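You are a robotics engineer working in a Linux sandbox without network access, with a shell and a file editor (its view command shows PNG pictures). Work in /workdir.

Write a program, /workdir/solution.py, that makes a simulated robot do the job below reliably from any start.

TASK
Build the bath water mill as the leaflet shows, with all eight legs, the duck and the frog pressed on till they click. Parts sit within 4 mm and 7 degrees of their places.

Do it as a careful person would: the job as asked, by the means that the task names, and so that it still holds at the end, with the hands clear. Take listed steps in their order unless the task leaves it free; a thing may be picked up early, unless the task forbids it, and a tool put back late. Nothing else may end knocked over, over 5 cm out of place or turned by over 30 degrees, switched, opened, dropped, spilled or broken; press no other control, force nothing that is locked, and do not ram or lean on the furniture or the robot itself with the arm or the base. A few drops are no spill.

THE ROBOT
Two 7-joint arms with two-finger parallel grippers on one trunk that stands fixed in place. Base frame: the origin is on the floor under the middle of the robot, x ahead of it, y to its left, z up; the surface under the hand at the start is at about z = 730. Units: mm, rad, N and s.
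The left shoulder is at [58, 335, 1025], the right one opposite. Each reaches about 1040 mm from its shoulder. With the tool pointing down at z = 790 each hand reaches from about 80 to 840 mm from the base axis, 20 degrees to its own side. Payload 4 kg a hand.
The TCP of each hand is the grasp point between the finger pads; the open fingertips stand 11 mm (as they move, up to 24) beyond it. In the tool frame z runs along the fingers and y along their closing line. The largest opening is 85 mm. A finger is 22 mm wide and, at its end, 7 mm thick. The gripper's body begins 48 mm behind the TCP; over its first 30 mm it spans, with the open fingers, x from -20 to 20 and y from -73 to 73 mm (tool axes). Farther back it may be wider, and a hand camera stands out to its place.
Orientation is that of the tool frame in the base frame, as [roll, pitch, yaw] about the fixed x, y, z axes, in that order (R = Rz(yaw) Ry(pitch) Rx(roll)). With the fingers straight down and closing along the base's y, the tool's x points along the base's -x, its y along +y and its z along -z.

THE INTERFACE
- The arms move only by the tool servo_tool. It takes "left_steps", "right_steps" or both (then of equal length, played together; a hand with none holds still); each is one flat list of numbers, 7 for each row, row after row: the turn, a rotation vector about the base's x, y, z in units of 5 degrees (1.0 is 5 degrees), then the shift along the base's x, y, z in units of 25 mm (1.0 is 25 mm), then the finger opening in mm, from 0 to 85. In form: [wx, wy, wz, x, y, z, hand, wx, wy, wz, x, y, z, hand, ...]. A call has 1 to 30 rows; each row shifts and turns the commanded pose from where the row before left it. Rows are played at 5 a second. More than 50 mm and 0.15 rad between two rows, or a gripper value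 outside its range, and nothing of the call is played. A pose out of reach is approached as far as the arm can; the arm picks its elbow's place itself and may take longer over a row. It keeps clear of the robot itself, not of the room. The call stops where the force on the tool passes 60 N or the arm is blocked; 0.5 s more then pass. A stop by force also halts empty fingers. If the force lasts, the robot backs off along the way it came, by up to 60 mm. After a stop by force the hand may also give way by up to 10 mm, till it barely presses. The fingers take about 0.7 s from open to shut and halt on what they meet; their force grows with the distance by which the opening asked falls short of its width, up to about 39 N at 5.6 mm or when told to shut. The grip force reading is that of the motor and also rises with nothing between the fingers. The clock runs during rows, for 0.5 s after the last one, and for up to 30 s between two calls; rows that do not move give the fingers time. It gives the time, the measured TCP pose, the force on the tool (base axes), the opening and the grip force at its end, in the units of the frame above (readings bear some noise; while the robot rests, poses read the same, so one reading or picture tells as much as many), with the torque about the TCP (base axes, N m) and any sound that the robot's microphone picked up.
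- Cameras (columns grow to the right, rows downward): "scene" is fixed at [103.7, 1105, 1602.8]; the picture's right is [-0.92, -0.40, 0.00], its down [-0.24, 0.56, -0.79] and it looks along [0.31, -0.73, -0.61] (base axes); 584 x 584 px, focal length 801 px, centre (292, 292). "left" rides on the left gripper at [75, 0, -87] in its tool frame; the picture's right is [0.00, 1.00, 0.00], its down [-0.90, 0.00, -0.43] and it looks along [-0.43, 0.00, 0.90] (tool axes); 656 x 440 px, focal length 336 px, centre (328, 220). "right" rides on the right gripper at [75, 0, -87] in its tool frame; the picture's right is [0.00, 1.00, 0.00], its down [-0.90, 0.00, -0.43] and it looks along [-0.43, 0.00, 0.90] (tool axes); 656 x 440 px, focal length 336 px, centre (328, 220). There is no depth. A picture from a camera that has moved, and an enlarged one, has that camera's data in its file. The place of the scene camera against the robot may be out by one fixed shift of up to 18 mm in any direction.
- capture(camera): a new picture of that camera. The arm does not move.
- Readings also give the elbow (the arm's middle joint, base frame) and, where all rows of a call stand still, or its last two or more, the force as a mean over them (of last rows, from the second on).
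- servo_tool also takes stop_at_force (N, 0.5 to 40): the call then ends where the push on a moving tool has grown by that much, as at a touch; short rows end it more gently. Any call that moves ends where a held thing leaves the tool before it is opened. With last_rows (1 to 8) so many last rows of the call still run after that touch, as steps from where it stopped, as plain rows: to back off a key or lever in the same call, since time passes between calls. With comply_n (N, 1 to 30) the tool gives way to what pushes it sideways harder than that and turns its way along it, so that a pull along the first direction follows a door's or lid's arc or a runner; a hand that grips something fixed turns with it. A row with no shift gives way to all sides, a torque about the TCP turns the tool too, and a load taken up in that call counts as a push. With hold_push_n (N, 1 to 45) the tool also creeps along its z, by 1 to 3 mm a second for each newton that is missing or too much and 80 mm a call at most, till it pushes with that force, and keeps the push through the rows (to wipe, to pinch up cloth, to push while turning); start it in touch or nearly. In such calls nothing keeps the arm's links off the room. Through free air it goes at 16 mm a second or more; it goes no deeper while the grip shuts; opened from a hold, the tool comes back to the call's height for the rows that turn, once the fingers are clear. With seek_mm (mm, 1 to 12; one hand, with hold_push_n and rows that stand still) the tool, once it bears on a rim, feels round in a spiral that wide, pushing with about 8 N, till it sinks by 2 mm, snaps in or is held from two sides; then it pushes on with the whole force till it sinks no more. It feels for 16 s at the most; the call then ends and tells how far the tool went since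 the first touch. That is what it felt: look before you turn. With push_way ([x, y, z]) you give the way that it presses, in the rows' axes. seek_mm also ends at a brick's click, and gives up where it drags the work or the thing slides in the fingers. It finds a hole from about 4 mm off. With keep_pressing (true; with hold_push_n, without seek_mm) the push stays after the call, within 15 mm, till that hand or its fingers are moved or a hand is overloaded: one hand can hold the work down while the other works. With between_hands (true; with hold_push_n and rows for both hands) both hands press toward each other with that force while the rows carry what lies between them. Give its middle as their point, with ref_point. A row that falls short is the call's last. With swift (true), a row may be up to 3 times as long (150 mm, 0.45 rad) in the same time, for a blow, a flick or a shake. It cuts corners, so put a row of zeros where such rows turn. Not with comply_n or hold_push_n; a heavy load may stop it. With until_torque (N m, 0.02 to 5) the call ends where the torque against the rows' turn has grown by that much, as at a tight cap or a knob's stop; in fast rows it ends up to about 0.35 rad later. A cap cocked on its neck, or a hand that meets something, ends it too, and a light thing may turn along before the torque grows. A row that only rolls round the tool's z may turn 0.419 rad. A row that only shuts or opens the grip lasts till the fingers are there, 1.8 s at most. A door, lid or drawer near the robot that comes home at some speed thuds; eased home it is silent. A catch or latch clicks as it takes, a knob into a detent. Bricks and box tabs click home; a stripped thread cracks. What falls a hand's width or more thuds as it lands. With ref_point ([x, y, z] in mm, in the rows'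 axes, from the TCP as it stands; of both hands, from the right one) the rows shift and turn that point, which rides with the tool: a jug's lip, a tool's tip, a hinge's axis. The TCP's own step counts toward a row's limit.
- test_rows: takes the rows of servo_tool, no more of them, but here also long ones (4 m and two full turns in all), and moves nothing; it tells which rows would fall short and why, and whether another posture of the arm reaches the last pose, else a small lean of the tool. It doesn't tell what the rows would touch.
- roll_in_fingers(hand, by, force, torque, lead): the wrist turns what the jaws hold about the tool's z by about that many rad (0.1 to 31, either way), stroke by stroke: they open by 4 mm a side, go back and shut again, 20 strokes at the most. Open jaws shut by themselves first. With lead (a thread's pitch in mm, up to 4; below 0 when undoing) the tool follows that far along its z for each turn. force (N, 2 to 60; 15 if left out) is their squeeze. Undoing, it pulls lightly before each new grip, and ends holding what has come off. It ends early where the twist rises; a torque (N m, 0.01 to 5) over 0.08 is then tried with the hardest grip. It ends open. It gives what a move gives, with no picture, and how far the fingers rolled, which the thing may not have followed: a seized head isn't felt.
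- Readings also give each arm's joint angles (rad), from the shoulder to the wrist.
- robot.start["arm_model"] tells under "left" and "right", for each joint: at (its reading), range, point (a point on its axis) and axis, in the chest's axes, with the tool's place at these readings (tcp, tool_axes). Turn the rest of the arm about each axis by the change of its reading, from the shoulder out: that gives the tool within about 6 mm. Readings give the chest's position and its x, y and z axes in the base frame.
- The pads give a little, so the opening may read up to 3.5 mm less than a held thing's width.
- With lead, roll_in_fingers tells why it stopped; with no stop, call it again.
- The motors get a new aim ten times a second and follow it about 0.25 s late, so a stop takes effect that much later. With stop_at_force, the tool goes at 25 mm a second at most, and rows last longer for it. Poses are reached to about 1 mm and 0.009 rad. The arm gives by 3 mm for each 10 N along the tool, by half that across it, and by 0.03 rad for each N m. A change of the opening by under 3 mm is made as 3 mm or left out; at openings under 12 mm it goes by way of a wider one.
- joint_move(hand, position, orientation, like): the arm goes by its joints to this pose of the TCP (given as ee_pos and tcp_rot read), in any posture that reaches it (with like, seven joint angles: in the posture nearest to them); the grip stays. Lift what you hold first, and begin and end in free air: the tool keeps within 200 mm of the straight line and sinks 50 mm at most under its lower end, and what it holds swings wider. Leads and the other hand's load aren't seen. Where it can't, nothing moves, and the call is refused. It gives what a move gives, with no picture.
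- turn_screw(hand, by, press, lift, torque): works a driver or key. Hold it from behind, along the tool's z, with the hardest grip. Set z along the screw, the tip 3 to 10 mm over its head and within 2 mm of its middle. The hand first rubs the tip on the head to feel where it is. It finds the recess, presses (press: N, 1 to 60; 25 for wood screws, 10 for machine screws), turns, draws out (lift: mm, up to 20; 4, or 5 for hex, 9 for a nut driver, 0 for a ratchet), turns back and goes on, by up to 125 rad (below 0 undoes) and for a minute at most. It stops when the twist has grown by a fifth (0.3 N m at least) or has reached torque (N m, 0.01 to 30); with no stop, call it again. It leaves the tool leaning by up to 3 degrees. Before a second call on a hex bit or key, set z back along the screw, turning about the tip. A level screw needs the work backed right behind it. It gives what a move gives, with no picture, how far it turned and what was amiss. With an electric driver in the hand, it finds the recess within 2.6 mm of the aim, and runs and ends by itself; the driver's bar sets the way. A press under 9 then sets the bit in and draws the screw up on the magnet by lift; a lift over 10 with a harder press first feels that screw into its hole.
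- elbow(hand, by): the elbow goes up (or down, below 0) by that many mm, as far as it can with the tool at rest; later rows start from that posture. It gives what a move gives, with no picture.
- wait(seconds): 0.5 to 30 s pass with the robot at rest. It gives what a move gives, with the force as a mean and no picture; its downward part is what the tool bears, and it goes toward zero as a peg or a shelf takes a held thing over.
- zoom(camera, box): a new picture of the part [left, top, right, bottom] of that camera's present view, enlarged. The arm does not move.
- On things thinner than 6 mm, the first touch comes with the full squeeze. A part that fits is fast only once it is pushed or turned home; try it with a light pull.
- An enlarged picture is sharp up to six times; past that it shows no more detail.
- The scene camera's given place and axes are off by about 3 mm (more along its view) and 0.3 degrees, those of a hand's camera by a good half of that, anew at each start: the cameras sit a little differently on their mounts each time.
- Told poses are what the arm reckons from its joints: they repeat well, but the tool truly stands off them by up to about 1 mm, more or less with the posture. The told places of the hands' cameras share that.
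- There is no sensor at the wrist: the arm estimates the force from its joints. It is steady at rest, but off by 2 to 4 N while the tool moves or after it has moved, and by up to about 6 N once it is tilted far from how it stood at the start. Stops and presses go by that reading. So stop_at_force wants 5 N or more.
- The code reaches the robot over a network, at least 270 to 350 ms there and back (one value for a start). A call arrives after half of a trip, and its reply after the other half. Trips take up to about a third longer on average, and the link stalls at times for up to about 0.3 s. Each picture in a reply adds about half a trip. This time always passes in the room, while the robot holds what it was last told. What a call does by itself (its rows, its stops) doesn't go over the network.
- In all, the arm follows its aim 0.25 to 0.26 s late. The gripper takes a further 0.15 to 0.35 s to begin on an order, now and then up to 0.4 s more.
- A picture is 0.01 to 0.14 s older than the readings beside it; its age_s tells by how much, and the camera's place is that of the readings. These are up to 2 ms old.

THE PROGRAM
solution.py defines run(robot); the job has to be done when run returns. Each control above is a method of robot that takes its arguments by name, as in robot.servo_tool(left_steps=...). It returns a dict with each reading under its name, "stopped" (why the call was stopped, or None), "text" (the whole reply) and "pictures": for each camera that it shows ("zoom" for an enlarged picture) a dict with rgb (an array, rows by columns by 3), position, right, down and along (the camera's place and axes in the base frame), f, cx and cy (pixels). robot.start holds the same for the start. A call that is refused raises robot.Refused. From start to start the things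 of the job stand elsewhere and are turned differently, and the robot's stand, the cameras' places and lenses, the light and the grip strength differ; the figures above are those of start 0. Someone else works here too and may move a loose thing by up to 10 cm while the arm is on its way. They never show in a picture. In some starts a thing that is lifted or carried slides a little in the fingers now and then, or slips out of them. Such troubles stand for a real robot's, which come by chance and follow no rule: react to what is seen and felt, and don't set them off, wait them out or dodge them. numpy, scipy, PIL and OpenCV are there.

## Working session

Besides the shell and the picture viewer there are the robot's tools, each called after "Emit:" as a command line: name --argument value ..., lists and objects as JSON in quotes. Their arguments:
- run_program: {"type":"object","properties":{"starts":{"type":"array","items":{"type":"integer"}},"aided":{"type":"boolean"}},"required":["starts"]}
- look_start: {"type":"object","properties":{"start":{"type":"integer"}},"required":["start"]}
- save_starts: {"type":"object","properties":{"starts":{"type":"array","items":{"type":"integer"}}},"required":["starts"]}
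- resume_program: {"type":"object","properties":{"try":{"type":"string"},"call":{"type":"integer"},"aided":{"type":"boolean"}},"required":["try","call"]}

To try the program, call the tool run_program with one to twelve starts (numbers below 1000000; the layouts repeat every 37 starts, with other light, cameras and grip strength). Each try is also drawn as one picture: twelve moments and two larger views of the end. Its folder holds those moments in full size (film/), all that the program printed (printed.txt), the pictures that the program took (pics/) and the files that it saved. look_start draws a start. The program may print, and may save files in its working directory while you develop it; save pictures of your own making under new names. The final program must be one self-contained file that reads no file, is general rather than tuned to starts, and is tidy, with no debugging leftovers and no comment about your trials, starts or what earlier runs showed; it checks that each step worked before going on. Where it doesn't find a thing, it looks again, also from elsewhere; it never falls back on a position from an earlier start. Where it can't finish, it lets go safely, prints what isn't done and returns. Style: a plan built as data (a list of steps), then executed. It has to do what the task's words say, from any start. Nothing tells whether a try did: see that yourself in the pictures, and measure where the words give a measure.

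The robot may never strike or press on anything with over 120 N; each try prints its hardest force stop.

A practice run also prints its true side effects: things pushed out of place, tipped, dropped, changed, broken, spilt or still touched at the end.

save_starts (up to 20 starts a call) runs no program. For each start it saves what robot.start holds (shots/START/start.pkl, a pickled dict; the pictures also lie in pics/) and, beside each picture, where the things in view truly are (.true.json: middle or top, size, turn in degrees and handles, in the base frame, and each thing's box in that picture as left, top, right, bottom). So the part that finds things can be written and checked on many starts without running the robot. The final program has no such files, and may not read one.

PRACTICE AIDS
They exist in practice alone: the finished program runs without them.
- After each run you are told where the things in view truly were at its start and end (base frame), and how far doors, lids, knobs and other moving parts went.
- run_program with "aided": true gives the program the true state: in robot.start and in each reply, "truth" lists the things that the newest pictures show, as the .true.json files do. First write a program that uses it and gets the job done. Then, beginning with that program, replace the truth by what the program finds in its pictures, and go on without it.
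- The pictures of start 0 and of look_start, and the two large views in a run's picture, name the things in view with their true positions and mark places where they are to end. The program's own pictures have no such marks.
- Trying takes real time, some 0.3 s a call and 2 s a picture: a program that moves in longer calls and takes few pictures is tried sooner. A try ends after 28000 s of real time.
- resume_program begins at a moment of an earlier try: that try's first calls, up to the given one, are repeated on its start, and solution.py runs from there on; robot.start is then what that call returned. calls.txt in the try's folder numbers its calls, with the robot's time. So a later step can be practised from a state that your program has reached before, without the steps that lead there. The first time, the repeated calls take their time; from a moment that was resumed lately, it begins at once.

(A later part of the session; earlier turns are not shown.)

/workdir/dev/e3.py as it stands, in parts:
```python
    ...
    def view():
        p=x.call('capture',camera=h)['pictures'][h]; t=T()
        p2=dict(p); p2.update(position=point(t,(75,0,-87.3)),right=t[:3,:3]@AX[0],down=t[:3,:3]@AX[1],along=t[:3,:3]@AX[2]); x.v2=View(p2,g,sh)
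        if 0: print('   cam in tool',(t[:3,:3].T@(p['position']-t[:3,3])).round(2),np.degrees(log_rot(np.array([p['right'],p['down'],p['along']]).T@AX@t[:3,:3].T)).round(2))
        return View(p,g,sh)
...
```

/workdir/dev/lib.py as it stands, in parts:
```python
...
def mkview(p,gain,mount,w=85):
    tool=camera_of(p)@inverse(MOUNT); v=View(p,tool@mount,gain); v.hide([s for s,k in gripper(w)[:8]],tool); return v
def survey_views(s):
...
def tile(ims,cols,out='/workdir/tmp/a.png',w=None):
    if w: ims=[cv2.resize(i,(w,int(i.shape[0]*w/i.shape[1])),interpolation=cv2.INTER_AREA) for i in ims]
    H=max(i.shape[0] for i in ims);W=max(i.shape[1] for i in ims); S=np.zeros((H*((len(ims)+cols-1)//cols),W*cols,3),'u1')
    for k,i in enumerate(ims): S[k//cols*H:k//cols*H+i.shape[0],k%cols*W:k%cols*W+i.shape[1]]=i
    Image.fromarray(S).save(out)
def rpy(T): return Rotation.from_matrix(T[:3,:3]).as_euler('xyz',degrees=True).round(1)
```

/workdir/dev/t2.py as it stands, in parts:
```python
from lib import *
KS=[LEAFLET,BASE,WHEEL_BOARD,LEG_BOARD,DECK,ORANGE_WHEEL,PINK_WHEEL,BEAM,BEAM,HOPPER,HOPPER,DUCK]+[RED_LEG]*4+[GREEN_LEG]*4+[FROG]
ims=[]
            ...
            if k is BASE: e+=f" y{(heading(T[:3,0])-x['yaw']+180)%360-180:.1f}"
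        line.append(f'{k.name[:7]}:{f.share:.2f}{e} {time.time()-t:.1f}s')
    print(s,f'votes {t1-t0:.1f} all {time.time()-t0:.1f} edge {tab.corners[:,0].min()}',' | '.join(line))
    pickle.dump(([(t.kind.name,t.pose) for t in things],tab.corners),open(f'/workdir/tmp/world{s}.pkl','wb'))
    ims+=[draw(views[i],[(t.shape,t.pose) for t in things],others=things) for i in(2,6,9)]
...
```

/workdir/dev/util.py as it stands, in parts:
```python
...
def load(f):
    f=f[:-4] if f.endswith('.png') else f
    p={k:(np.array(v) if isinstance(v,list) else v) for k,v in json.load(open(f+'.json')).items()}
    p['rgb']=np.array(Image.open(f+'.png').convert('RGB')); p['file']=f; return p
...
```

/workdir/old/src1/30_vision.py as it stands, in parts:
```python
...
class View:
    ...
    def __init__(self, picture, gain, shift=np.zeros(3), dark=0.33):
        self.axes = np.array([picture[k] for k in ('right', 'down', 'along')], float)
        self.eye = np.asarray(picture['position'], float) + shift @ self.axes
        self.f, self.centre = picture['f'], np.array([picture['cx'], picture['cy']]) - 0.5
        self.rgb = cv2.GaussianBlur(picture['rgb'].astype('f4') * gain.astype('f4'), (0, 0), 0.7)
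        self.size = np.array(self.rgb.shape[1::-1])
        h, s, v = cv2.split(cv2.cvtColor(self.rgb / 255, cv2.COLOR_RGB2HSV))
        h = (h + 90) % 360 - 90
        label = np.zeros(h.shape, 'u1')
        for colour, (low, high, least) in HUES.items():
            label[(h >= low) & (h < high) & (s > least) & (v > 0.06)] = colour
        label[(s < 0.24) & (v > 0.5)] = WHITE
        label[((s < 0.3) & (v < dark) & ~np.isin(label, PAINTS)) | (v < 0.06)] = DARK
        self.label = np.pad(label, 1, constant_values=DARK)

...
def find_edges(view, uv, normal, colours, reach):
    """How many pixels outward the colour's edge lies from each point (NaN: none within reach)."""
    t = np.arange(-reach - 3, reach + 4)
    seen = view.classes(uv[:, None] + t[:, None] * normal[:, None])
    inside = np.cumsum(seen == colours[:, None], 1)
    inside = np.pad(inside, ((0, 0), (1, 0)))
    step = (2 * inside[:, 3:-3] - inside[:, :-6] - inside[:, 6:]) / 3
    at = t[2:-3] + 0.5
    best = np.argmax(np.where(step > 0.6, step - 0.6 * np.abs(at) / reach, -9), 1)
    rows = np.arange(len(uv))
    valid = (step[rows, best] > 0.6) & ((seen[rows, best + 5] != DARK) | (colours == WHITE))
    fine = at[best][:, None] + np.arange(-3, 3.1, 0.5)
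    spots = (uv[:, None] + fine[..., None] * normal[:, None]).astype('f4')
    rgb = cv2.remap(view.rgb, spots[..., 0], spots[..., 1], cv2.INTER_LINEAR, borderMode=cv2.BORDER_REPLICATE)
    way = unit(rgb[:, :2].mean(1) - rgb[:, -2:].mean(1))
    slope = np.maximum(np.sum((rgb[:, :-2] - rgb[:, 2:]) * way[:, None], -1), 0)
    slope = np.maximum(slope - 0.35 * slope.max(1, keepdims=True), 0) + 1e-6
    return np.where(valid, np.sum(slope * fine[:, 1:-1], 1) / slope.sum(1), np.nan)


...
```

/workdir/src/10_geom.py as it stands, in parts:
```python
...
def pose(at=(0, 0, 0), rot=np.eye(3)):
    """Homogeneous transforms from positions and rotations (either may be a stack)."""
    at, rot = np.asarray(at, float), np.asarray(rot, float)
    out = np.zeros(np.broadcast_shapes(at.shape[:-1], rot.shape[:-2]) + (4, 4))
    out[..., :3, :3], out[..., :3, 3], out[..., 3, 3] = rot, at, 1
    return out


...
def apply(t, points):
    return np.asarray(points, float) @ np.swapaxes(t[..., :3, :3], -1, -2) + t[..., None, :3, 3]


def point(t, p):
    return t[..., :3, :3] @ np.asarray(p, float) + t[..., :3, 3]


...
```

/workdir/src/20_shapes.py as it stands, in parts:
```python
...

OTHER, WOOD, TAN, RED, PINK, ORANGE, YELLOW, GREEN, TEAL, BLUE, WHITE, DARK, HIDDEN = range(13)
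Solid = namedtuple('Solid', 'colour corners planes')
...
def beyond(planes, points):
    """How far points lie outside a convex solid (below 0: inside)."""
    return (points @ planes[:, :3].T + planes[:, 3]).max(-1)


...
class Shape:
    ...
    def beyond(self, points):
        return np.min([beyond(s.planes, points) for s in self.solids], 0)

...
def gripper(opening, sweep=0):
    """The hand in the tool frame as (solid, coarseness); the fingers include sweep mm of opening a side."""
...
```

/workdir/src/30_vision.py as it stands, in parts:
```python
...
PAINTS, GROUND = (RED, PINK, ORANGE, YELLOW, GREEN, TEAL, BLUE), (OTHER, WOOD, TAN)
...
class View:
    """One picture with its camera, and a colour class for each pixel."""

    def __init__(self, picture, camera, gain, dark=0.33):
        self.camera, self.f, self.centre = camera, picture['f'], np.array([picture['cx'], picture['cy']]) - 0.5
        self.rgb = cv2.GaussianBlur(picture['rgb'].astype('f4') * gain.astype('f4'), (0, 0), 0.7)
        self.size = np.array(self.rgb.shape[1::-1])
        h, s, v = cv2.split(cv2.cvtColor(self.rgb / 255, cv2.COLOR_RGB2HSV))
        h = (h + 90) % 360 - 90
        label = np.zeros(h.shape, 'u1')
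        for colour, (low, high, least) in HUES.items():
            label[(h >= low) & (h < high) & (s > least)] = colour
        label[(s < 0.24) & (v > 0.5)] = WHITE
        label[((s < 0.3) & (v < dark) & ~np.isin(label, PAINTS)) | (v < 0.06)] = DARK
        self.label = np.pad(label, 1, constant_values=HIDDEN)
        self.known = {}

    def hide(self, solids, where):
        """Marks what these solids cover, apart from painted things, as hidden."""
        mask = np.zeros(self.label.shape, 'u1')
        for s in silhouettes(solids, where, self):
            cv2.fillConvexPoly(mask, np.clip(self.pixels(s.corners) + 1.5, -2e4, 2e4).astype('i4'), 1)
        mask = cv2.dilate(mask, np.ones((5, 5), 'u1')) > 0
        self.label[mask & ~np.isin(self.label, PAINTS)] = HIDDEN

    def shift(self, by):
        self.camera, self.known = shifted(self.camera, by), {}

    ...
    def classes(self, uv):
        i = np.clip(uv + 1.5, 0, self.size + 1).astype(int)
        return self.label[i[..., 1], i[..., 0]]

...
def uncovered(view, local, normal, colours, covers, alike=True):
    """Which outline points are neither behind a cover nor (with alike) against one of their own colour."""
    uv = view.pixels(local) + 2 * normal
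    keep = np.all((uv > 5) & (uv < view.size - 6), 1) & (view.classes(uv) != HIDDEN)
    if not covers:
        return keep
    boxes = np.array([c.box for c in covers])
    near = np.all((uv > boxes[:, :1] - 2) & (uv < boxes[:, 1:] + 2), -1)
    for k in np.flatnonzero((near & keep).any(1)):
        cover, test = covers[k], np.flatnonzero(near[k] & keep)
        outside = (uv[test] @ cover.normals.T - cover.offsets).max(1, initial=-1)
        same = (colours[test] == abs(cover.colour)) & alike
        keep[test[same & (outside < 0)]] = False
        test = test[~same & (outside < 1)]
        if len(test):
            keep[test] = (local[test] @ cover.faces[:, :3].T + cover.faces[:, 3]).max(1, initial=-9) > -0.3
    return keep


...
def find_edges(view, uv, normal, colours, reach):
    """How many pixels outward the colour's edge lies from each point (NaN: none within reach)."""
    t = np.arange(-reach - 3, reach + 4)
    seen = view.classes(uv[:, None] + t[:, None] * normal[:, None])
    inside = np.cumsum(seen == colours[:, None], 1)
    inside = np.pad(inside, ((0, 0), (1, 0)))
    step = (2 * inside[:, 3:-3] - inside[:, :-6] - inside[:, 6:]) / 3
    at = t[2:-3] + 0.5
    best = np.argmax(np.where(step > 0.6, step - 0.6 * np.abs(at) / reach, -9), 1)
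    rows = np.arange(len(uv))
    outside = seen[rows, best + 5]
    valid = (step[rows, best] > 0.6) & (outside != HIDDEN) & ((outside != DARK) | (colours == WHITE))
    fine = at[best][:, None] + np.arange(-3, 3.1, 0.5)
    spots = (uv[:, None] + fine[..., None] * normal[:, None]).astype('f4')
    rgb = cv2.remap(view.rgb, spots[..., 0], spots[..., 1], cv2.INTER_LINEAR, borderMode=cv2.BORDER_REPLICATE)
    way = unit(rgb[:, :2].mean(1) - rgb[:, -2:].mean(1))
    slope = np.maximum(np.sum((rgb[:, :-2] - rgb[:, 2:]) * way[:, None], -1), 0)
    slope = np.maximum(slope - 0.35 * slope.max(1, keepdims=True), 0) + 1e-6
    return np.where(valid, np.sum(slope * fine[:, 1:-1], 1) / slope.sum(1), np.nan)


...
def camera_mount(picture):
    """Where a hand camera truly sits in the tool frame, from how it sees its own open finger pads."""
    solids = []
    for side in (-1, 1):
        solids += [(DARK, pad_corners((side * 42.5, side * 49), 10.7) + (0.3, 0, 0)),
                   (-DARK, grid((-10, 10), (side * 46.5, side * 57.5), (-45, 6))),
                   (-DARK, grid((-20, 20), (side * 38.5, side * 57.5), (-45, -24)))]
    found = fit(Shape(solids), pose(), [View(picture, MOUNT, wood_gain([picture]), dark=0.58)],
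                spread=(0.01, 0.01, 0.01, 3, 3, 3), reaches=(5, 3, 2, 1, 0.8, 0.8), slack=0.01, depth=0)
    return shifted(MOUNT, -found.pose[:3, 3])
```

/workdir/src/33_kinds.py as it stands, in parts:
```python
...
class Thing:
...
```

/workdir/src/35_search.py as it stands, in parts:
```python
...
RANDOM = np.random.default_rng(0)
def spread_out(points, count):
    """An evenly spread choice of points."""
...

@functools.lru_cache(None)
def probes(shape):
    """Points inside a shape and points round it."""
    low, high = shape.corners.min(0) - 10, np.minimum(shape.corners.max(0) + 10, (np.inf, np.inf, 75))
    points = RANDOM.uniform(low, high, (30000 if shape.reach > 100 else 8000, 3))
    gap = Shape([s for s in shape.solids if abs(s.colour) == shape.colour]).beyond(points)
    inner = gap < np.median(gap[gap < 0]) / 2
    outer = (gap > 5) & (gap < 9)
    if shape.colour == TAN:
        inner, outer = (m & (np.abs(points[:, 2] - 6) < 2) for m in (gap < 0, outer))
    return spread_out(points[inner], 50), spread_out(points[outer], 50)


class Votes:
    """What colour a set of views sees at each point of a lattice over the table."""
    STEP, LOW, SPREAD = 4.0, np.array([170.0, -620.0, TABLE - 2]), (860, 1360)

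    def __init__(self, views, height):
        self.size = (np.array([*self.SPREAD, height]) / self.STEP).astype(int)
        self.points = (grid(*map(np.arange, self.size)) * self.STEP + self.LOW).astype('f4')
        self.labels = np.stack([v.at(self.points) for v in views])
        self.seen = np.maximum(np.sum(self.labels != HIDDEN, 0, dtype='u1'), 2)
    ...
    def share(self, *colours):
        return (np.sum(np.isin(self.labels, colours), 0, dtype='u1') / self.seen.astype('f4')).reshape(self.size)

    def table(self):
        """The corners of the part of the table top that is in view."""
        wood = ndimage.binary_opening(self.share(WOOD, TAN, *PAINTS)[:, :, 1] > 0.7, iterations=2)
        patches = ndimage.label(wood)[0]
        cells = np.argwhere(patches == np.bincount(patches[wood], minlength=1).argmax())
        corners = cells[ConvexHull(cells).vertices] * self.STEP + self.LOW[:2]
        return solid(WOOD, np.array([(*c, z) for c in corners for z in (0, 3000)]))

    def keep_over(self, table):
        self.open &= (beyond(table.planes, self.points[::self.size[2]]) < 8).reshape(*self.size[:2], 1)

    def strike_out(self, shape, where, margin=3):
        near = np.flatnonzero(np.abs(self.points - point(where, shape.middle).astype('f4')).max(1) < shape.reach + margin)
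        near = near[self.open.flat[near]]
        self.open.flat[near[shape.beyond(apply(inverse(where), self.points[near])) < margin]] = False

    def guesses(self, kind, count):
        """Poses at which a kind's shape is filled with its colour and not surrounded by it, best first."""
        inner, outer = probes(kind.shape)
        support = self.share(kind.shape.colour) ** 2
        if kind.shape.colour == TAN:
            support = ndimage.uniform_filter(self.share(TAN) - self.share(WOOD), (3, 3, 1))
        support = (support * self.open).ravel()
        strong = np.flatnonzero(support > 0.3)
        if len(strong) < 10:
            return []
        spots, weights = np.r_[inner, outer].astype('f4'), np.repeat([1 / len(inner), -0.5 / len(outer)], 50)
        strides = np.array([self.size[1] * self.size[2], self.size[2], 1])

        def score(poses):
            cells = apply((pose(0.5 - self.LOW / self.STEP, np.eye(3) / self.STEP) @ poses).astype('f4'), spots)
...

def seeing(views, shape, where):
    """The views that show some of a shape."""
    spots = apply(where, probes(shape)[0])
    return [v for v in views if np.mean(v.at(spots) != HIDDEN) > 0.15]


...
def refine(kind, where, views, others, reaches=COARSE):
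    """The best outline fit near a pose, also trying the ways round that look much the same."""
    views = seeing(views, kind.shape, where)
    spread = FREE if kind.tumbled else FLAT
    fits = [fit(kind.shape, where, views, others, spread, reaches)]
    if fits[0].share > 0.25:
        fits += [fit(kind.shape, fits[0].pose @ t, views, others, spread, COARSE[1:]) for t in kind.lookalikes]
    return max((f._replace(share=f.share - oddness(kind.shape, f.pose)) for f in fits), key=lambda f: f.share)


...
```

View /workdir/tmp/a.png

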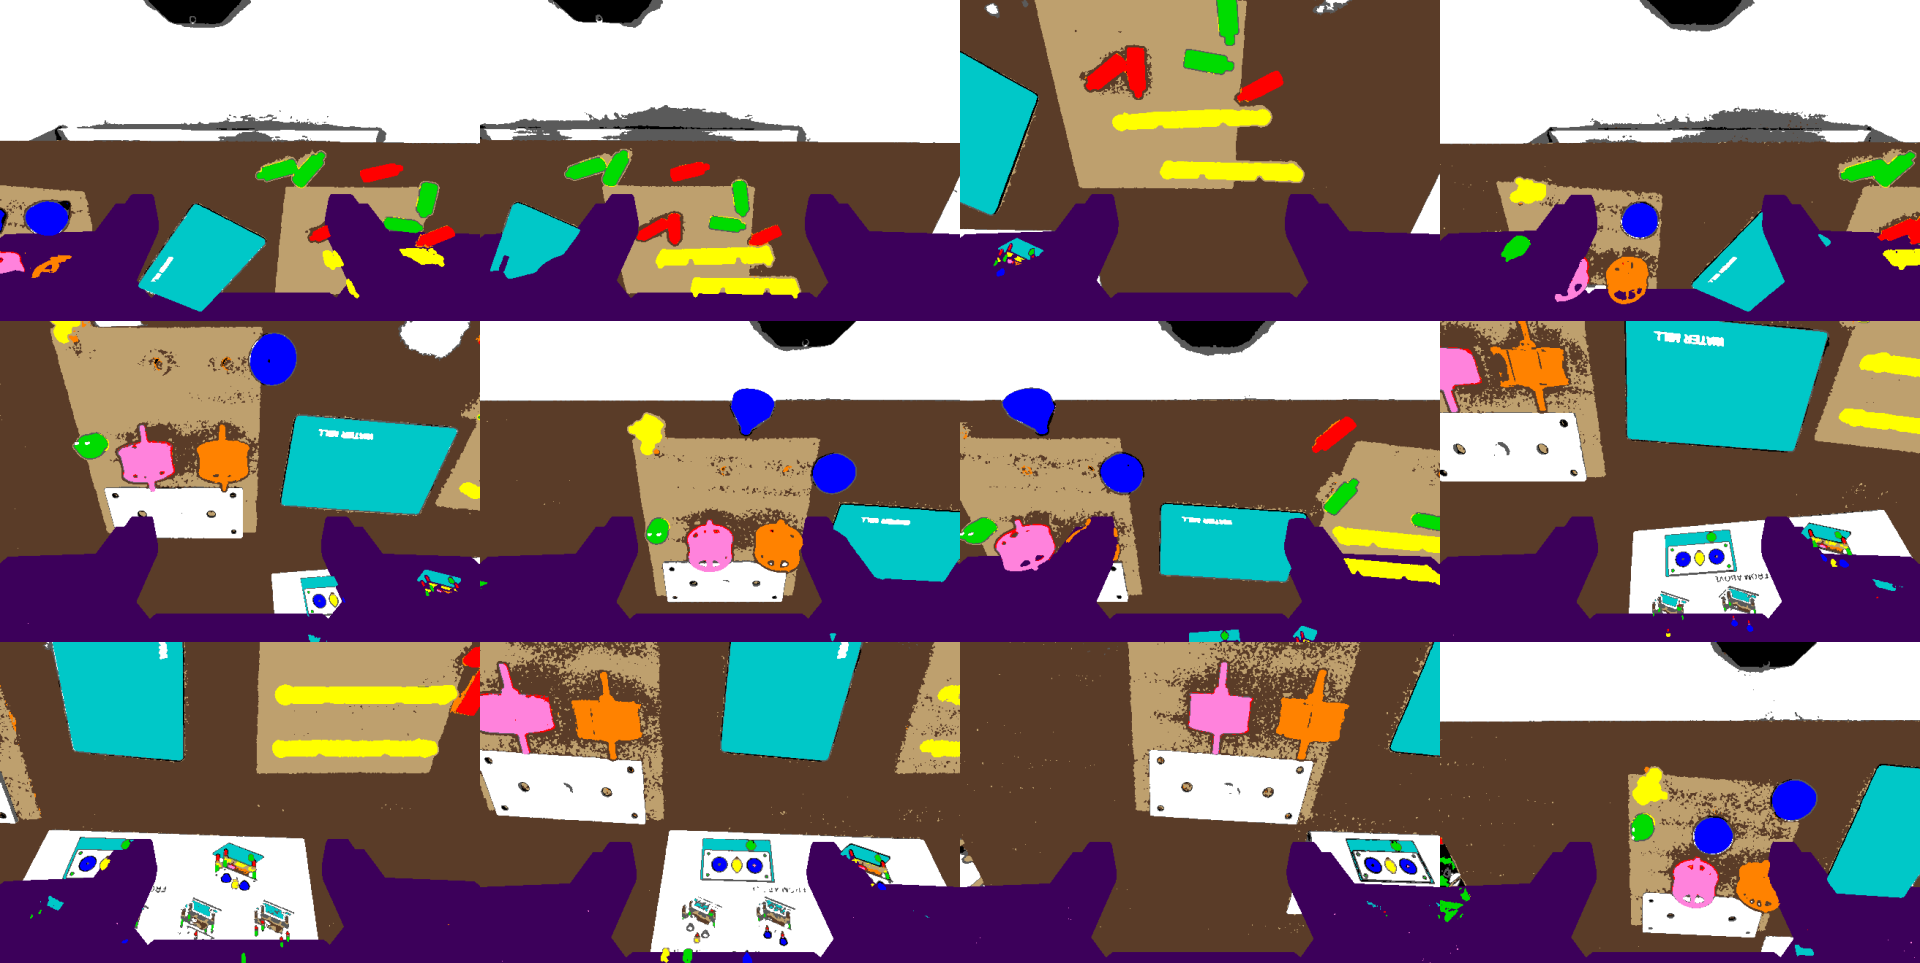

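```bash
cd /workdir; cat > dev/ed.py <<'E'
def sub(f,a,b,n=None):
    f='/workdir/'+f; s=open(f).read(); assert a in s,(f,a); open(f,'w').write(s.replace(a,b) if n is None else s.replace(a,b,n))
def cut(f,a,b,new=''):
    f='/workdir/'+f; s=open(f).read(); i=s.index(a); j=s.index(b,i+1); open(f,'w').write(s[:i]+new+s[j:])
E
cd dev; python - <<'E'
from ed import *
V='src/30_vision.py'
cut(V,'    def hide(self','    def shift(')
sub(V,'dark=0.33','dark=0.5')
sub(V,"constant_values=HIDDEN","constant_values=DARK")
sub(V,'''    keep = np.all((uv > 5) & (uv < view.size - 6), 1) & (view.classes(uv) != HIDDEN)
''','''    keep = np.all((uv > 5) & (uv < view.size - 6), 1)
    keep &= (view.classes(uv + normal) != DARK) | ((colours == WHITE) & (view.classes(uv - 5 * normal) != DARK))
''')
sub(V,'''    outside = seen[rows, best + 5]
    valid = (step[rows, best] > 0.6) & (outside != HIDDEN) & ((outside != DARK) | (colours == WHITE))
''','''    valid = (step[rows, best] > 0.6) & ((seen[rows, best + 5] != DARK) | (colours == WHITE))
''')
sub(V,'"""One picture with its camera, and a colour class for each pixel."""','"""One picture with its camera, and a colour class for each pixel. DARK means hidden, as by a finger."""')
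sub('src/20_shapes.py','WHITE, DARK, HIDDEN = range(13)','WHITE, DARK = range(12)')
sub('src/20_shapes.py','-HIDDEN','-DARK')
sub('src/35_search.py','HIDDEN','DARK')
sub('dev/lib.py'," v.hide([s for s,k in gripper(w)[:8]],tool);","")
E
cat > t3.py <<'E'
from lib import *
views,truth=survey_views(6); votes=Votes(views,92); tab=votes.table(); print(tab.corners[::2,:2].tolist()); votes.keep_over(tab)
for k in (HOPPER,DUCK,DECK):
  for g in votes.guesses(k,8):
    f=refine(k,g,views,[]); print(k.name,point(g,k.shape.middle),g[:3,2],'->',point(f.pose,k.shape.middle),f.pose[:3,2],round(f.share,2),f.count,len(f.drifts))
E
python t3.py
```

```text
[[1026.0, -476.0], [1026.0, 520.0], [1010.0, 612.0], [986.0, 640.0], [978.0, 648.0], [882.0, 724.0], [874.0, 728.0], [514.0, 724.0], [350.0, 564.0], [338.0, 552.0], [322.0, -276.0], [322.0, -292.0], [338.0, -380.0], [382.0, -504.0], [390.0, -512.0], [514.0, -608.0], [522.0, -612.0], [542.0, -620.0], [874.0, -620.0], [1018.0, -484.0]]
hopper [ 353.76 -278.99  743.54] [-0.83  0.05  0.55] -> [ 355.21 -279.78  746.64] [-0.89  0.12  0.44] 0.66 280 2
hopper [ 352.37 -274.97  753.14] [-0.96 -0.26  0.05] -> [ 350.9  -274.93  755.32] [-0.96 -0.25 -0.09] 0.12 238 2
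hopper [ 414.6  -165.96  791.07] [ 0.47  0.06 -0.88] -> [ 417.65 -165.07  793.67] [ 0.38  0.02 -0.93] 0.56 413 4
hopper [ 336.57 -291.77  743.13] [0.38 0.77 0.5 ] -> [ 335.95 -288.92  740.75] [0.44 0.6  0.67] -0.09 245 2
hopper [ 423.5  -164.5   754.68] [-0.07 -0.01  1.  ] -> [ 424.15 -164.64  755.47] [ 0.02 -0.02  1.  ] 0.68 514 5
hopper [ 335.51 -273.62  749.81] [ 0.77 -0.51  0.39] -> [ 332.85 -265.83  754.46] [ 0.64 -0.77 -0.02] 0.2 253 2
hopper [ 332.38 -274.84  762.4 ] [ 0.57 -0.35 -0.74] -> [ 335.16 -273.42  761.64] [ 0.51 -0.41 -0.76] 0.15 252 2
hopper [ 429.25 -169.65  757.68] [-0.23  0.18  0.96] -> [ 425.53 -165.17  755.8 ] [-0.03  0.01  1.  ] 0.62 477 5
duck [639.85 337.76 742.69] [ 0.25 -0.93 -0.26] -> [641.14 337.12 739.63] [ 0.2  -0.86 -0.47] 0.04 980 6
duck [631.8  337.61 756.43] [-0.19  0.2   0.96] -> [636.68 341.5  749.95] [-0.19  0.43  0.88] 0.01 864 6
duck [632.27 341.94 755.23] [-0.34 -0.33  0.88] -> [633.15 342.58 753.49] [-0.23 -0.57  0.79] 0.18 808 6
duck [634.57 334.62 745.81] [ 0.2  -0.59 -0.78] -> [634.84 332.17 743.93] [-0.05 -0.92 -0.4 ] -0.19 983 6
duck [636.71 338.75 747.83] [ 0.02 -0.98 -0.22] -> [633.6  336.91 748.46] [ 0.05 -0.97 -0.24] 0.0 929 6
duck [634.   345.82 751.19] [ 0.3   0.94 -0.18] -> [629.34 344.32 753.14] [ 0.13  0.99 -0.09] 0.27 819 6
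duck [632.29 336.91 747.39] [-0.35 -0.93 -0.11] -> [630.82 338.2  749.27] [-0.31 -0.95 -0.05] 0.2 866 6
duck [567.62 346.43 754.37] [-0.36 -0.91  0.22] -> [567.09 348.71 750.74] [-0.25 -0.95  0.19] 0.26 715 5
deck [930.66  42.08 749.75] [ 0.01 -0.    1.  ] -> [930.95  40.19 753.45] [ 0.1  -0.03  0.99] 0.03 822 6
deck [926.74  27.19 748.71] [-0.02 -0.01  1.  ] -> [930.21  30.   748.71] [ 0.06 -0.01  1.  ] 0.05 854 6
deck [915.44  46.39 750.19] [0.03 0.03 1.  ] -> [921.25  45.98 745.97] [0.02 0.05 1.  ] -0.13 932 7
deck [919.24 103.96 750.59] [0.02 0.02 1.  ] -> [916.58 106.93 750.43] [0.05 0.   1.  ] 0.14 784 5
deck [908.26  49.18 753.01] [-0.01 -0.    1.  ] -> [899.83  50.46 754.77] [-0.01  0.11  0.99] 0.21 1002 8
deck [909.33  65.81 749.39] [-0.01  0.    1.  ] -> [917.    64.   745.73] [-0.05 -0.09  1.  ] -0.18 970 7
deck [903.42  89.54 751.39] [0.02 0.03 1.  ] -> [894.45  86.42 755.81] [ 0.   -0.02  1.  ] 0.26 920 7
deck [954.74  29.44 751.08] [0.04 0.03 1.  ] -> [969.77  31.21 742.62] [ 0.06 -0.02  1.  ] -0.21 824 6
```

```bash
cd /workdir/dev; python - <<'E'
from ed import *
sub('dev/t2.py',"line.append(f'{k.name[:7]}:{f.share:.2f}{e} {time.time()-t:.1f}s')","line.append(f'{k.name[:3]}:{f.share*100:.0f}{e}')")
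sub('dev/t2.py',"' | '.join","'|'.join")
E
python t2.py 6 8 0 1 2 3 4 5 7
```

```text
6 votes 0.9 all 11.8 edge 322.0 leaflet:NONE|bas:94 e1.7 y0.4|whe:61|leg:77|dec:80 e4.2|ora:70 e2.4|pin:69 e2.9|bea:83 e1.0|bea:72 e1.5|hop:66 e1.3|hop:68 e3.3|duck:NONE|red:90 e0.6|red:87 e0.8|red:86 e0.9|red:83 e0.8|gre:91 e0.7|gre:88 e0.4|gre:86 e0.9|gre:89 e0.6|fro:75
8 votes 0.8 all 17.5 edge 430.0 leaflet:NONE|bas:87 e1.5 y-0.1|whe:60|leg:76|deck:NONE|ora:80 e2.1|pin:67 e3.6|bea:87 e1.2|bea:75 e1.1|hop:72 e1.9|hop:65 e3.3|duc:84|red:88 e0.7|red:82 e1.7|red:75 e0.9|red:80 e0.5|gre:91 e0.8|gre:82 e1.3|gre:81 e1.5|gre:93 e1.1|fro:72
0 votes 0.8 all 8.6 edge 382.0 leaflet:NONE|bas:88 e1.2 y0.1|whe:60|leg:81|dec:80 e2.3|ora:83 e2.3|pin:62 e1.8|bea:85 e2.0|bea:83 e1.7|hop:66 e1.5|hop:62 e1.4|duc:88|red:86 e1.8|red:88 e0.9|red:92 e1.4|red:81 e0.7|gre:92 e1.5|gre:91 e0.8|gre:94 e1.3|gre:85 e1.2|fro:84
1 votes 0.8 all 9.5 edge 382.0 lea:77|bas:87 e1.5 y0.4|whe:59|leg:75|dec:82 e2.5|ora:84 e1.0|pin:73 e2.0|bea:80 e2.1|bea:71 e2.2|hop:73 e1.2|hop:71 e1.0|duc:82|red:89 e1.9|red:86 e2.8|red:85 e2.1|red:91 e2.4|gre:89 e2.7|gre:83 e2.5|gre:87 e2.3|gre:87 e2.4|fro:76
2 votes 0.8 all 11.4 edge 382.0 leaflet:NONE|bas:91 e2.5 y-0.4|whe:59|leg:72|dec:75 e4.0|ora:80 e2.4|pin:68 e3.3|bea:78 e1.4|bea:78 e1.4|hop:85 e3.7|hop:67 e1.7|duc:88|red:86 e2.0|red:84 e1.5|red:82 e1.3|red:81 e1.4|gre:91 e0.9|gre:81 e1.6|gre:93 e1.4|gre:84 e1.0|fro:81
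3 votes 1.0 all 12.6 edge 286.0 leaflet:NONE|bas:92 e1.7 y-0.4|whe:65|leg:68|dec:81 e2.3|ora:75 e2.4|pin:74 e2.0|bea:78 e1.1|bea:75 e3.6|hop:83 e3.8|hop:78 e1.7|duc:92 e2.1|red:80 e1.1|red:66 e3.2|red:88 e0.9|red:75 e1.5|gre:92 e1.6|gre:91 e2.2|gre:89 e2.1|gre:91 e2.0|fro:76
4 votes 0.9 all 15.5 edge 334.0 leaflet:NONE|bas:92 e1.2 y-0.2|whe:46|leg:33|deck:NONE|ora:83 e2.4|pin:69 e3.0|bea:82 e1.3|bea:73 e1.0|hop:71 e1.8|hop:60 e2.2|duc:88|red:92 e0.8|red:93 e1.0|red:69 e0.7|red:89 e1.4|gre:94 e0.6|gre:86 e1.1|gre:89 e0.3|green leg:NONE|fro:75
5 votes 0.9 all 13.2 edge 286.0 leaflet:NONE|bas:77 e1.4 y-0.4|wheel board:NONE|leg:81|dec:48 e19.5|ora:76 e1.5|pin:56 e2.5|bea:74 e2.5|bea:68 e0.8|hop:70 e2.9|hop:62 e2.4|duc:75|red:92 e1.3|red:95 e0.7|red:91 e0.7|red:85 e1.1|gre:91 e0.8|gre:80 e0.5|gre:86 e0.4|green leg:NONE|fro:85
7 votes 0.9 all 13.8 edge 334.0 leaflet:NONE|bas:91 e1.5 y0.2|whe:64|leg:81|dec:76 e3.3|ora:78 e1.2|pin:62 e1.2|bea:72 e1.8|bea:69 e1.4|hop:71 e2.3|hop:50 e2.1|duc:81|red:89 e1.6|red:87 e1.3|red:87 e1.2|red:84 e2.3|gre:90 e1.7|gre:94 e1.3|gre:75 e2.2|gre:87 e1.1|fro:76
```

View /workdir/tmp/a.png

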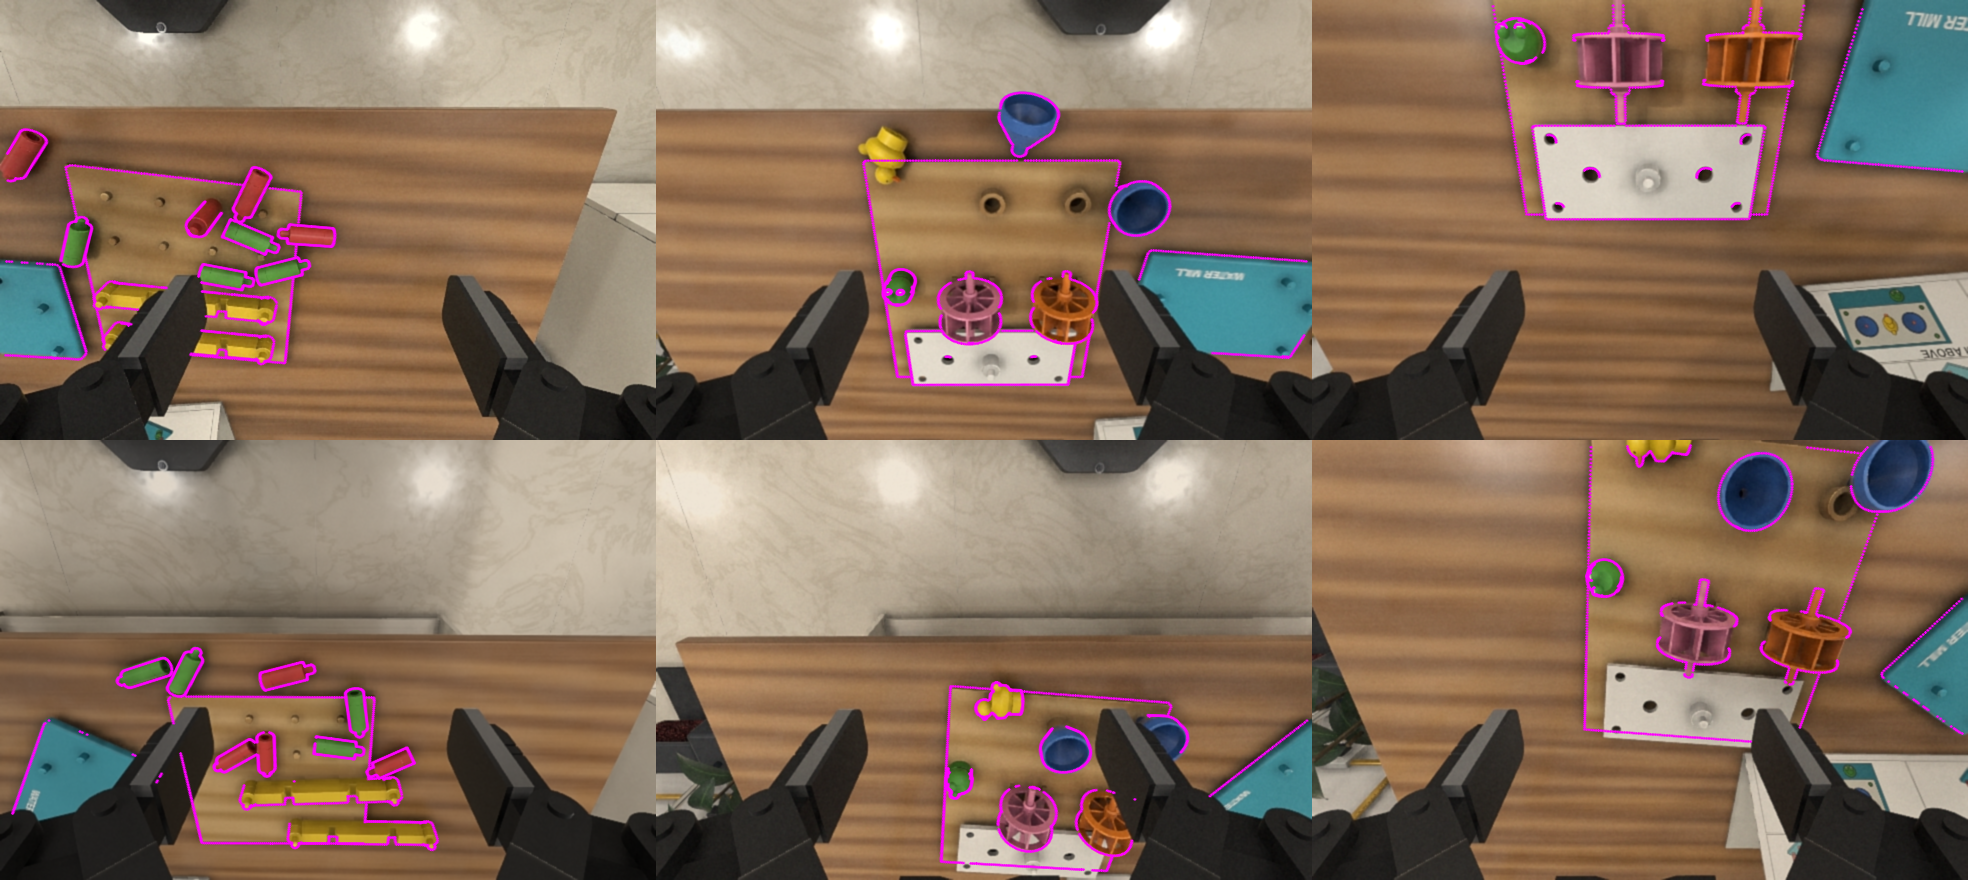

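```bash
cd /workdir/dev; python - <<'E'
from ed import *
V='src/30_vision.py'
sub(V,'''        label[((s < 0.3) & (v < dark) & ~np.isin(label, PAINTS)) | (v < 0.06)] = DARK
''','''        grey = ((s < 0.3) & (v < dark) & ~np.isin(label, PAINTS)) | (v < 0.06)
        label[cv2.morphologyEx(grey.astype('u1'), cv2.MORPH_OPEN, np.ones((5, 5), 'u1')) > 0] = DARK
''')
E
cat > t3.py <<'E'
from lib import *
for s in (8,4):
  views,truth=survey_views(s); votes=Votes(views,92); tab=votes.table(); votes.keep_over(tab)
  k=LEAFLET; print(probes(k.shape)[0].min(0),probes(k.shape)[0].max(0))
  for g in votes.guesses(k,4):
    f=refine(k,g,views,[]); print(k.name,g[:3,3],rpy(g),'->',f.pose[:3,3],rpy(f.pose),round(f.share,2),f.count,len(f.drifts))
  sh=votes.share(WHITE); print(np.round(sh[160:200:2,155,1:20:2].T*9).astype(int))
E
python t3.py
```

```text
[   1.45 -182.9     1.75] [ 47.1  194.27  73.91]
leaflet [924.99 -32.27 730.  ] [  0.    0.  -13.6] -> [922.19 -33.75 730.  ] [ -0.    0.  -12.4] 0.07 736 5
leaflet [924.96   3.9  730.  ] [ 0.   0.  -5.1] -> [912.82   4.76 730.  ] [-0.  -0.  -1.4] 0.21 660 5
leaflet [923.84 -40.2  730.  ] [  0.    0.  -14.2] -> [919.78 -41.73 730.  ] [  0.    0.  -13.5] 0.07 735 5
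leaflet [908.99 -11.07 730.  ] [  0.   0. -19.] -> [907.68 -12.77 730.01] [ -0.    0.  -19.9] 0.08 731 5
[[0 0 0 0 0 0 3 9 9 9 7 8 9 9 9 8 9 9 9 7]
 [0 0 0 0 0 5 9 9 9 9 7 9 8 9 8 9 9 9 9 7]
 [0 0 0 2 4 9 9 9 9 9 9 7 9 9 9 9 9 9 9 7]
 [0 2 2 4 9 9 9 9 9 9 9 9 7 9 9 9 9 9 9 9]
 [2 2 4 9 9 9 9 9 9 9 9 9 7 9 9 9 9 9 9 7]
 [2 4 9 9 9 9 9 9 9 9 9 9 9 7 9 9 9 9 7 7]
 [4 9 9 9 9 9 9 9 9 9 9 9 9 9 9 9 9 4 7 9]
 [4 7 9 9 9 9 9 9 9 9 9 9 9 9 9 7 4 9 9 9]
 [7 7 9 9 9 9 9 9 9 9 9 9 9 9 4 7 9 9 9 4]
 [7 7 7 9 9 9 9 9 9 9 9 9 7 2 9 9 9 9 9 4]]
[   1.45 -182.9     1.75] [ 47.1  194.27  73.91]
leaflet [897.44  95.37 730.  ] [ 0.   0.  33.6] -> [899.94  99.71 730.05] [ 0.   0.  34.7] 0.07 820 5
leaflet [870.04  -6.81 730.  ] [  0.    0.  -32.5] -> [872.28   2.38 730.  ] [  0.    0.  -32.7] 0.04 911 6
leaflet [861.42  -4.06 730.  ] [  0.    0.  -27.1] -> [859.27  -1.65 729.99] [ -0.   -0.  -27.5] 0.05 868 6
leaflet [863.07   4.47 730.  ] [  0.    0.  -17.3] -> [865.01   3.02 730.03] [  0.    0.  -17.9] 0.05 832 6
[[2 5 4 5 4 2 5 9 4 9 9 6 8 8 6 5 7 5 9 7]
 [5 2 5 4 5 3 9 3 9 9 9 8 8 4 4 5 5 5 7 9]
 [9 4 4 2 3 6 3 9 9 7 7 7 4 6 4 5 5 5 7 9]
 [5 4 0 0 6 6 9 6 6 7 5 7 7 5 5 5 5 5 9 9]
 [0 3 3 6 6 9 6 9 7 7 7 7 7 7 7 9 5 7 9 9]
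 [0 3 6 9 9 9 9 9 7 7 6 9 7 9 9 9 9 7 9 9]
 [0 6 9 9 6 9 9 9 7 9 9 4 7 9 9 9 9 9 9 9]
 [9 9 9 9 9 9 9 7 7 7 5 7 4 9 9 9 9 9 9 9]
 [9 6 9 9 9 9 9 7 4 4 7 7 6 9 9 9 9 9 9 9]
 [6 9 6 9 9 9 9 6 6 6 7 7 7 9 9 9 9 9 9 9]]
```

```bash
cd /workdir/dev; python - <<'E'
from ed import *
S='src/35_search.py'
cut(S,'@functools.lru_cache(None)\ndef probes','class Votes','''@functools.lru_cache(None)
def probes(kind):
    """Points inside a thing and points round it; for what lies flat, just above the table."""
    low, high = kind.shape.corners.min(0) - 12, kind.shape.corners.max(0) + 12
    if not kind.tumbled:
        low[2], high[2], high[0] = 6, 6, min(high[0], 150)
    points = RANDOM.uniform(low, high, (12000, 3))
    gap = kind.shape.beyond(points)
    return spread_out(points[gap < np.median(gap[gap < 0]) / 2], 50), spread_out(points[(gap > 5) & (gap < 10)], 50)


''')
sub(S,'probes(kind.shape)','probes(kind)')
sub(S,'''        if kind.shape.colour == TAN:
            support = ndimage.uniform_filter(self.share(TAN) - self.share(WOOD), (3, 3, 1))
''','''        if not kind.tumbled:
            support = ndimage.uniform_filter(self.share(kind.shape.colour) - self.share(WOOD), (3, 3, 1))
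''')
sub(S,'''def seeing(views, shape, where):
    """The views that show some of a shape."""
    spots = apply(where, probes(shape)[0])''','''def seeing(views, kind, where):
    """The views that show some of a thing."""
    spots = apply(where, probes(kind)[0])''')
sub(S,'seeing(views, kind.shape, where)','seeing(views, kind, where)')
sub('dev/t2.py','WHEEL_BOARD,LEG_BOARD','LEG_BOARD,WHEEL_BOARD')
E
python t2.py 6 8 0 1 2 3 4 5 7
```

```text
6 votes 0.8 all 9.7 edge 322.0 lea:77|bas:97 e1.7 y0.4|leg:77|whe:61|dec:79 e4.2|ora:71 e2.5|pin:70 e3.0|bea:83 e1.0|bea:75 e1.5|hop:90 e3.4|hop:77 e1.0|duck:NONE|red:88 e0.5|red:87 e0.8|red:83 e0.9|red:83 e0.7|gre:91 e0.7|gre:87 e0.4|gre:87 e0.9|gre:89 e0.6|fro:76
8 votes 0.8 all 15.8 edge 430.0 lea:73|bas:95 e1.5 y-0.1|leg:76|whe:60|dec:77 e326.9|ora:82 e2.1|pin:67 e3.6|bea:87 e1.3|bea:75 e1.1|hop:78 e1.6|hop:75 e3.4|duc:84|red:88 e0.7|red:79 e1.9|red:89 e0.7|red:88 e0.7|gre:91 e0.8|gre:83 e1.3|gre:91 e1.1|gre:81 e1.5|fro:72
0 votes 0.8 all 9.2 edge 382.0 lea:75|bas:97 e1.2 y0.1|leg:81|whe:60|dec:80 e2.3|ora:81 e2.3|pin:62 e1.8|bea:84 e2.0|bea:74 e1.7|hop:85 e1.5|hop:79 e1.4|duck:NONE|red:86 e1.7|red:86 e0.8|red:81 e0.7|red:92 e1.3|gre:91 e0.8|gre:92 e1.4|gre:86 e1.2|gre:92 e1.2|fro:84
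1 votes 0.7 all 9.7 edge 382.0 lea:76|bas:94 e1.5 y0.4|leg:75|whe:60|dec:82 e2.5|ora:84 e1.0|pin:75 e2.0|bea:77 e2.1|bea:71 e2.3|hop:79 e2.0|hop:80 e1.2|duc:82|red:86 e2.7|red:85 e2.2|red:88 e2.0|red:92 e2.4|gre:86 e2.3|gre:88 e2.4|gre:84 e2.5|gre:88 e2.7|fro:75
2 votes 0.7 all 9.1 edge 382.0 lea:71|bas:93 e2.5 y-0.4|leg:72|whe:58|dec:75 e4.0|ora:80 e2.4|pin:68 e3.3|bea:78 e1.3|bea:78 e1.4|hop:80 e1.5|hop:89 e3.6|duc:89|red:86 e1.9|red:84 e1.5|red:80 e1.5|red:82 e1.3|gre:92 e1.4|gre:84 e1.0|gre:81 e1.6|gre:90 e0.9|fro:80
3 votes 0.8 all 9.8 edge 286.0 lea:62|bas:95 e1.6 y-0.4|leg:67|whe:61|dec:82 e2.2|ora:74 e2.3|pin:75 e2.0|bea:79 e1.1|bea:78 e3.0|hop:85 e4.0|hop:84 e1.7|duc:92 e2.1|red:68 e3.4|red:89 e0.9|red:77 e1.5|red:87 e11.3|gre:92 e1.6|gre:92 e2.1|gre:91 e1.9|gre:87 e1.8|fro:76
4 votes 0.7 all 10.5 edge 334.0 lea:73|bas:97 e1.1 y-0.2|leg:82|whe:57|dec:80 e2.7|ora:82 e2.5|pin:70 e3.0|bea:83 e1.2|bea:70 e0.9|hop:80 e2.0|hop:72 e2.5|duc:87|red:94 e0.7|red:94 e1.0|red:73 e1.3|red:80 e0.8|gre:93 e0.4|gre:87 e1.2|gre:94 e0.6|gre:88 e0.5|fro:75
5 votes 0.8 all 9.3 edge 286.0 lea:73|bas:97 e1.3 y-0.4|leg:80|whe:61|dec:86 e1.6|ora:75 e1.6|pin:52 e1.2|bea:73 e2.4|bea:65 e1.4|hop:85 e3.3|hop:78 e2.6|duc:79|red:93 e1.2|red:94 e0.7|red:91 e0.6|red:85 e1.1|gre:91 e0.8|gre:86 e1.0|gre:81 e0.6|gre:86 e0.4|fro:85
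7 votes 0.8 all 10.7 edge 334.0 lea:77|bas:98 e1.5 y0.2|leg:81|whe:64|dec:75 e3.2|ora:77 e1.2|pin:60 e1.1|bea:70 e1.7|bea:67 e1.2|hop:77 e2.0|hop:79 e2.3|duc:81|red:89 e1.7|red:88 e1.3|red:88 e1.2|red:83 e2.2|gre:94 e1.3|gre:88 e1.6|gre:75 e2.1|gre:87 e1.1|fro:75
```

```bash
cd /workdir/dev; cat > t3.py <<'E'
from lib import *
KI={k.name:k for k in globals().values() if isinstance(k,Kind)}
def setup(s,skip):
    views,truth=survey_views(s); votes=Votes(views,92); tab=votes.table(); votes.keep_over(tab)
    things=[Thing(KI[n],T) for n,T in pickle.load(open(f'/workdir/tmp/world{s}.pkl','rb'))[0] if n!=skip]
    for t in things: votes.strike_out(t.shape,t.pose)
    return views,truth,votes,things
ims=[]
for s,k in ((8,DECK),(0,DUCK),(6,DUCK)):
    views,truth,votes,things=setup(s,k.name)
    sup=votes.share(k.shape.colour)**2*votes.open; print(s,(sup>.3).sum(),[x['centre'] for x in truth if k.name in x['name']])
    ims.append((sup.max(2)*255).astype('u1')[...,None].repeat(3,2))
    for g in votes.guesses(k,5):
        f=refine(k,g,views,things); print(k.name,point(g,k.shape.middle).round(),g[:3,2].round(1),'->',point(f.pose,k.shape.middle).round(),f.pose[:3,2].round(1),round(f.share,2),f.count,len(f.drifts))
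tile(ims,3,w=600)
E
python t3.py
```

```text
8 46750 [[773.0, -247.0, 764.0]]
deck [ 789. -245.  763.] [0.1 0.  1. ] -> [ 775. -249.  764.] [0. 0. 1.] 0.71 846 7
deck [848. -28. 822.] [-0. -0.  1.] -> [849. -37. 819.] [-0.1 -0.1  1. ] 0.57 282 5
deck [ 782. -254.  766.] [ 0.2 -0.1  1. ] -> [ 775. -249.  763.] [0. 0. 1.] 0.73 847 7
deck [850.  86. 823.] [-0.1  0.   1. ] -> [857.  71. 815.] [-0.2 -0.   1. ] 0.44 210 6
deck [847.  -3. 823.] [-0. -0.  1.] -> [858. -15. 810.] [-0.2  0.   1. ] 0.61 301 5
0 7032 []
duck [ 447. -318.  748.] [ 0.6 -0.8 -0.1] -> [ 448. -318.  746.] [ 0.6 -0.7 -0.3] 0.88 510 3
duck [ 442. -311.  756.] [0.1 0.1 1. ] -> [ 443. -311.  753.] [0.  0.1 1. ] 0.26 466 3
duck [ 445. -316.  750.] [ 0.2 -0.8 -0.6] -> [ 445. -318.  744.] [ 0.4 -0.7 -0.5] 0.08 463 3
duck [ 442. -308.  754.] [0.  0.4 0.9] -> [ 441. -309.  752.] [-0.1  0.4  0.9] 0.15 443 3
duck [ 448. -315.  746.] [ 0.6 -0.6 -0.5] -> [ 448. -318.  746.] [ 0.6 -0.7 -0.3] 0.88 510 3
6 5842 [[376.0, -420.0, 747.0]]
duck [612. 263. 772.] [ 0.7  0.6 -0.3] -> [613. 265. 767.] [ 0.7  0.6 -0.4] 0.28 494 5
duck [611. 264. 774.] [ 0.7 -0.6 -0.4] -> [619. 268. 757.] [ 0.5 -0.7 -0.4] 0.29 591 6
duck [621. 332. 773.] [ 0.3  0.6 -0.7] -> [623. 330. 763.] [ 0.5  0.6 -0.6] 0.25 517 6
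duck [607. 257. 776.] [-0.3 -0.9  0.3] -> [611. 258. 766.] [-0.2 -1.   0.2] 0.36 515 6
duck [609. 248. 773.] [ 0.9  0.4 -0.3] -> [614. 251. 764.] [ 0.8  0.4 -0.5] 0.24 529 6
```

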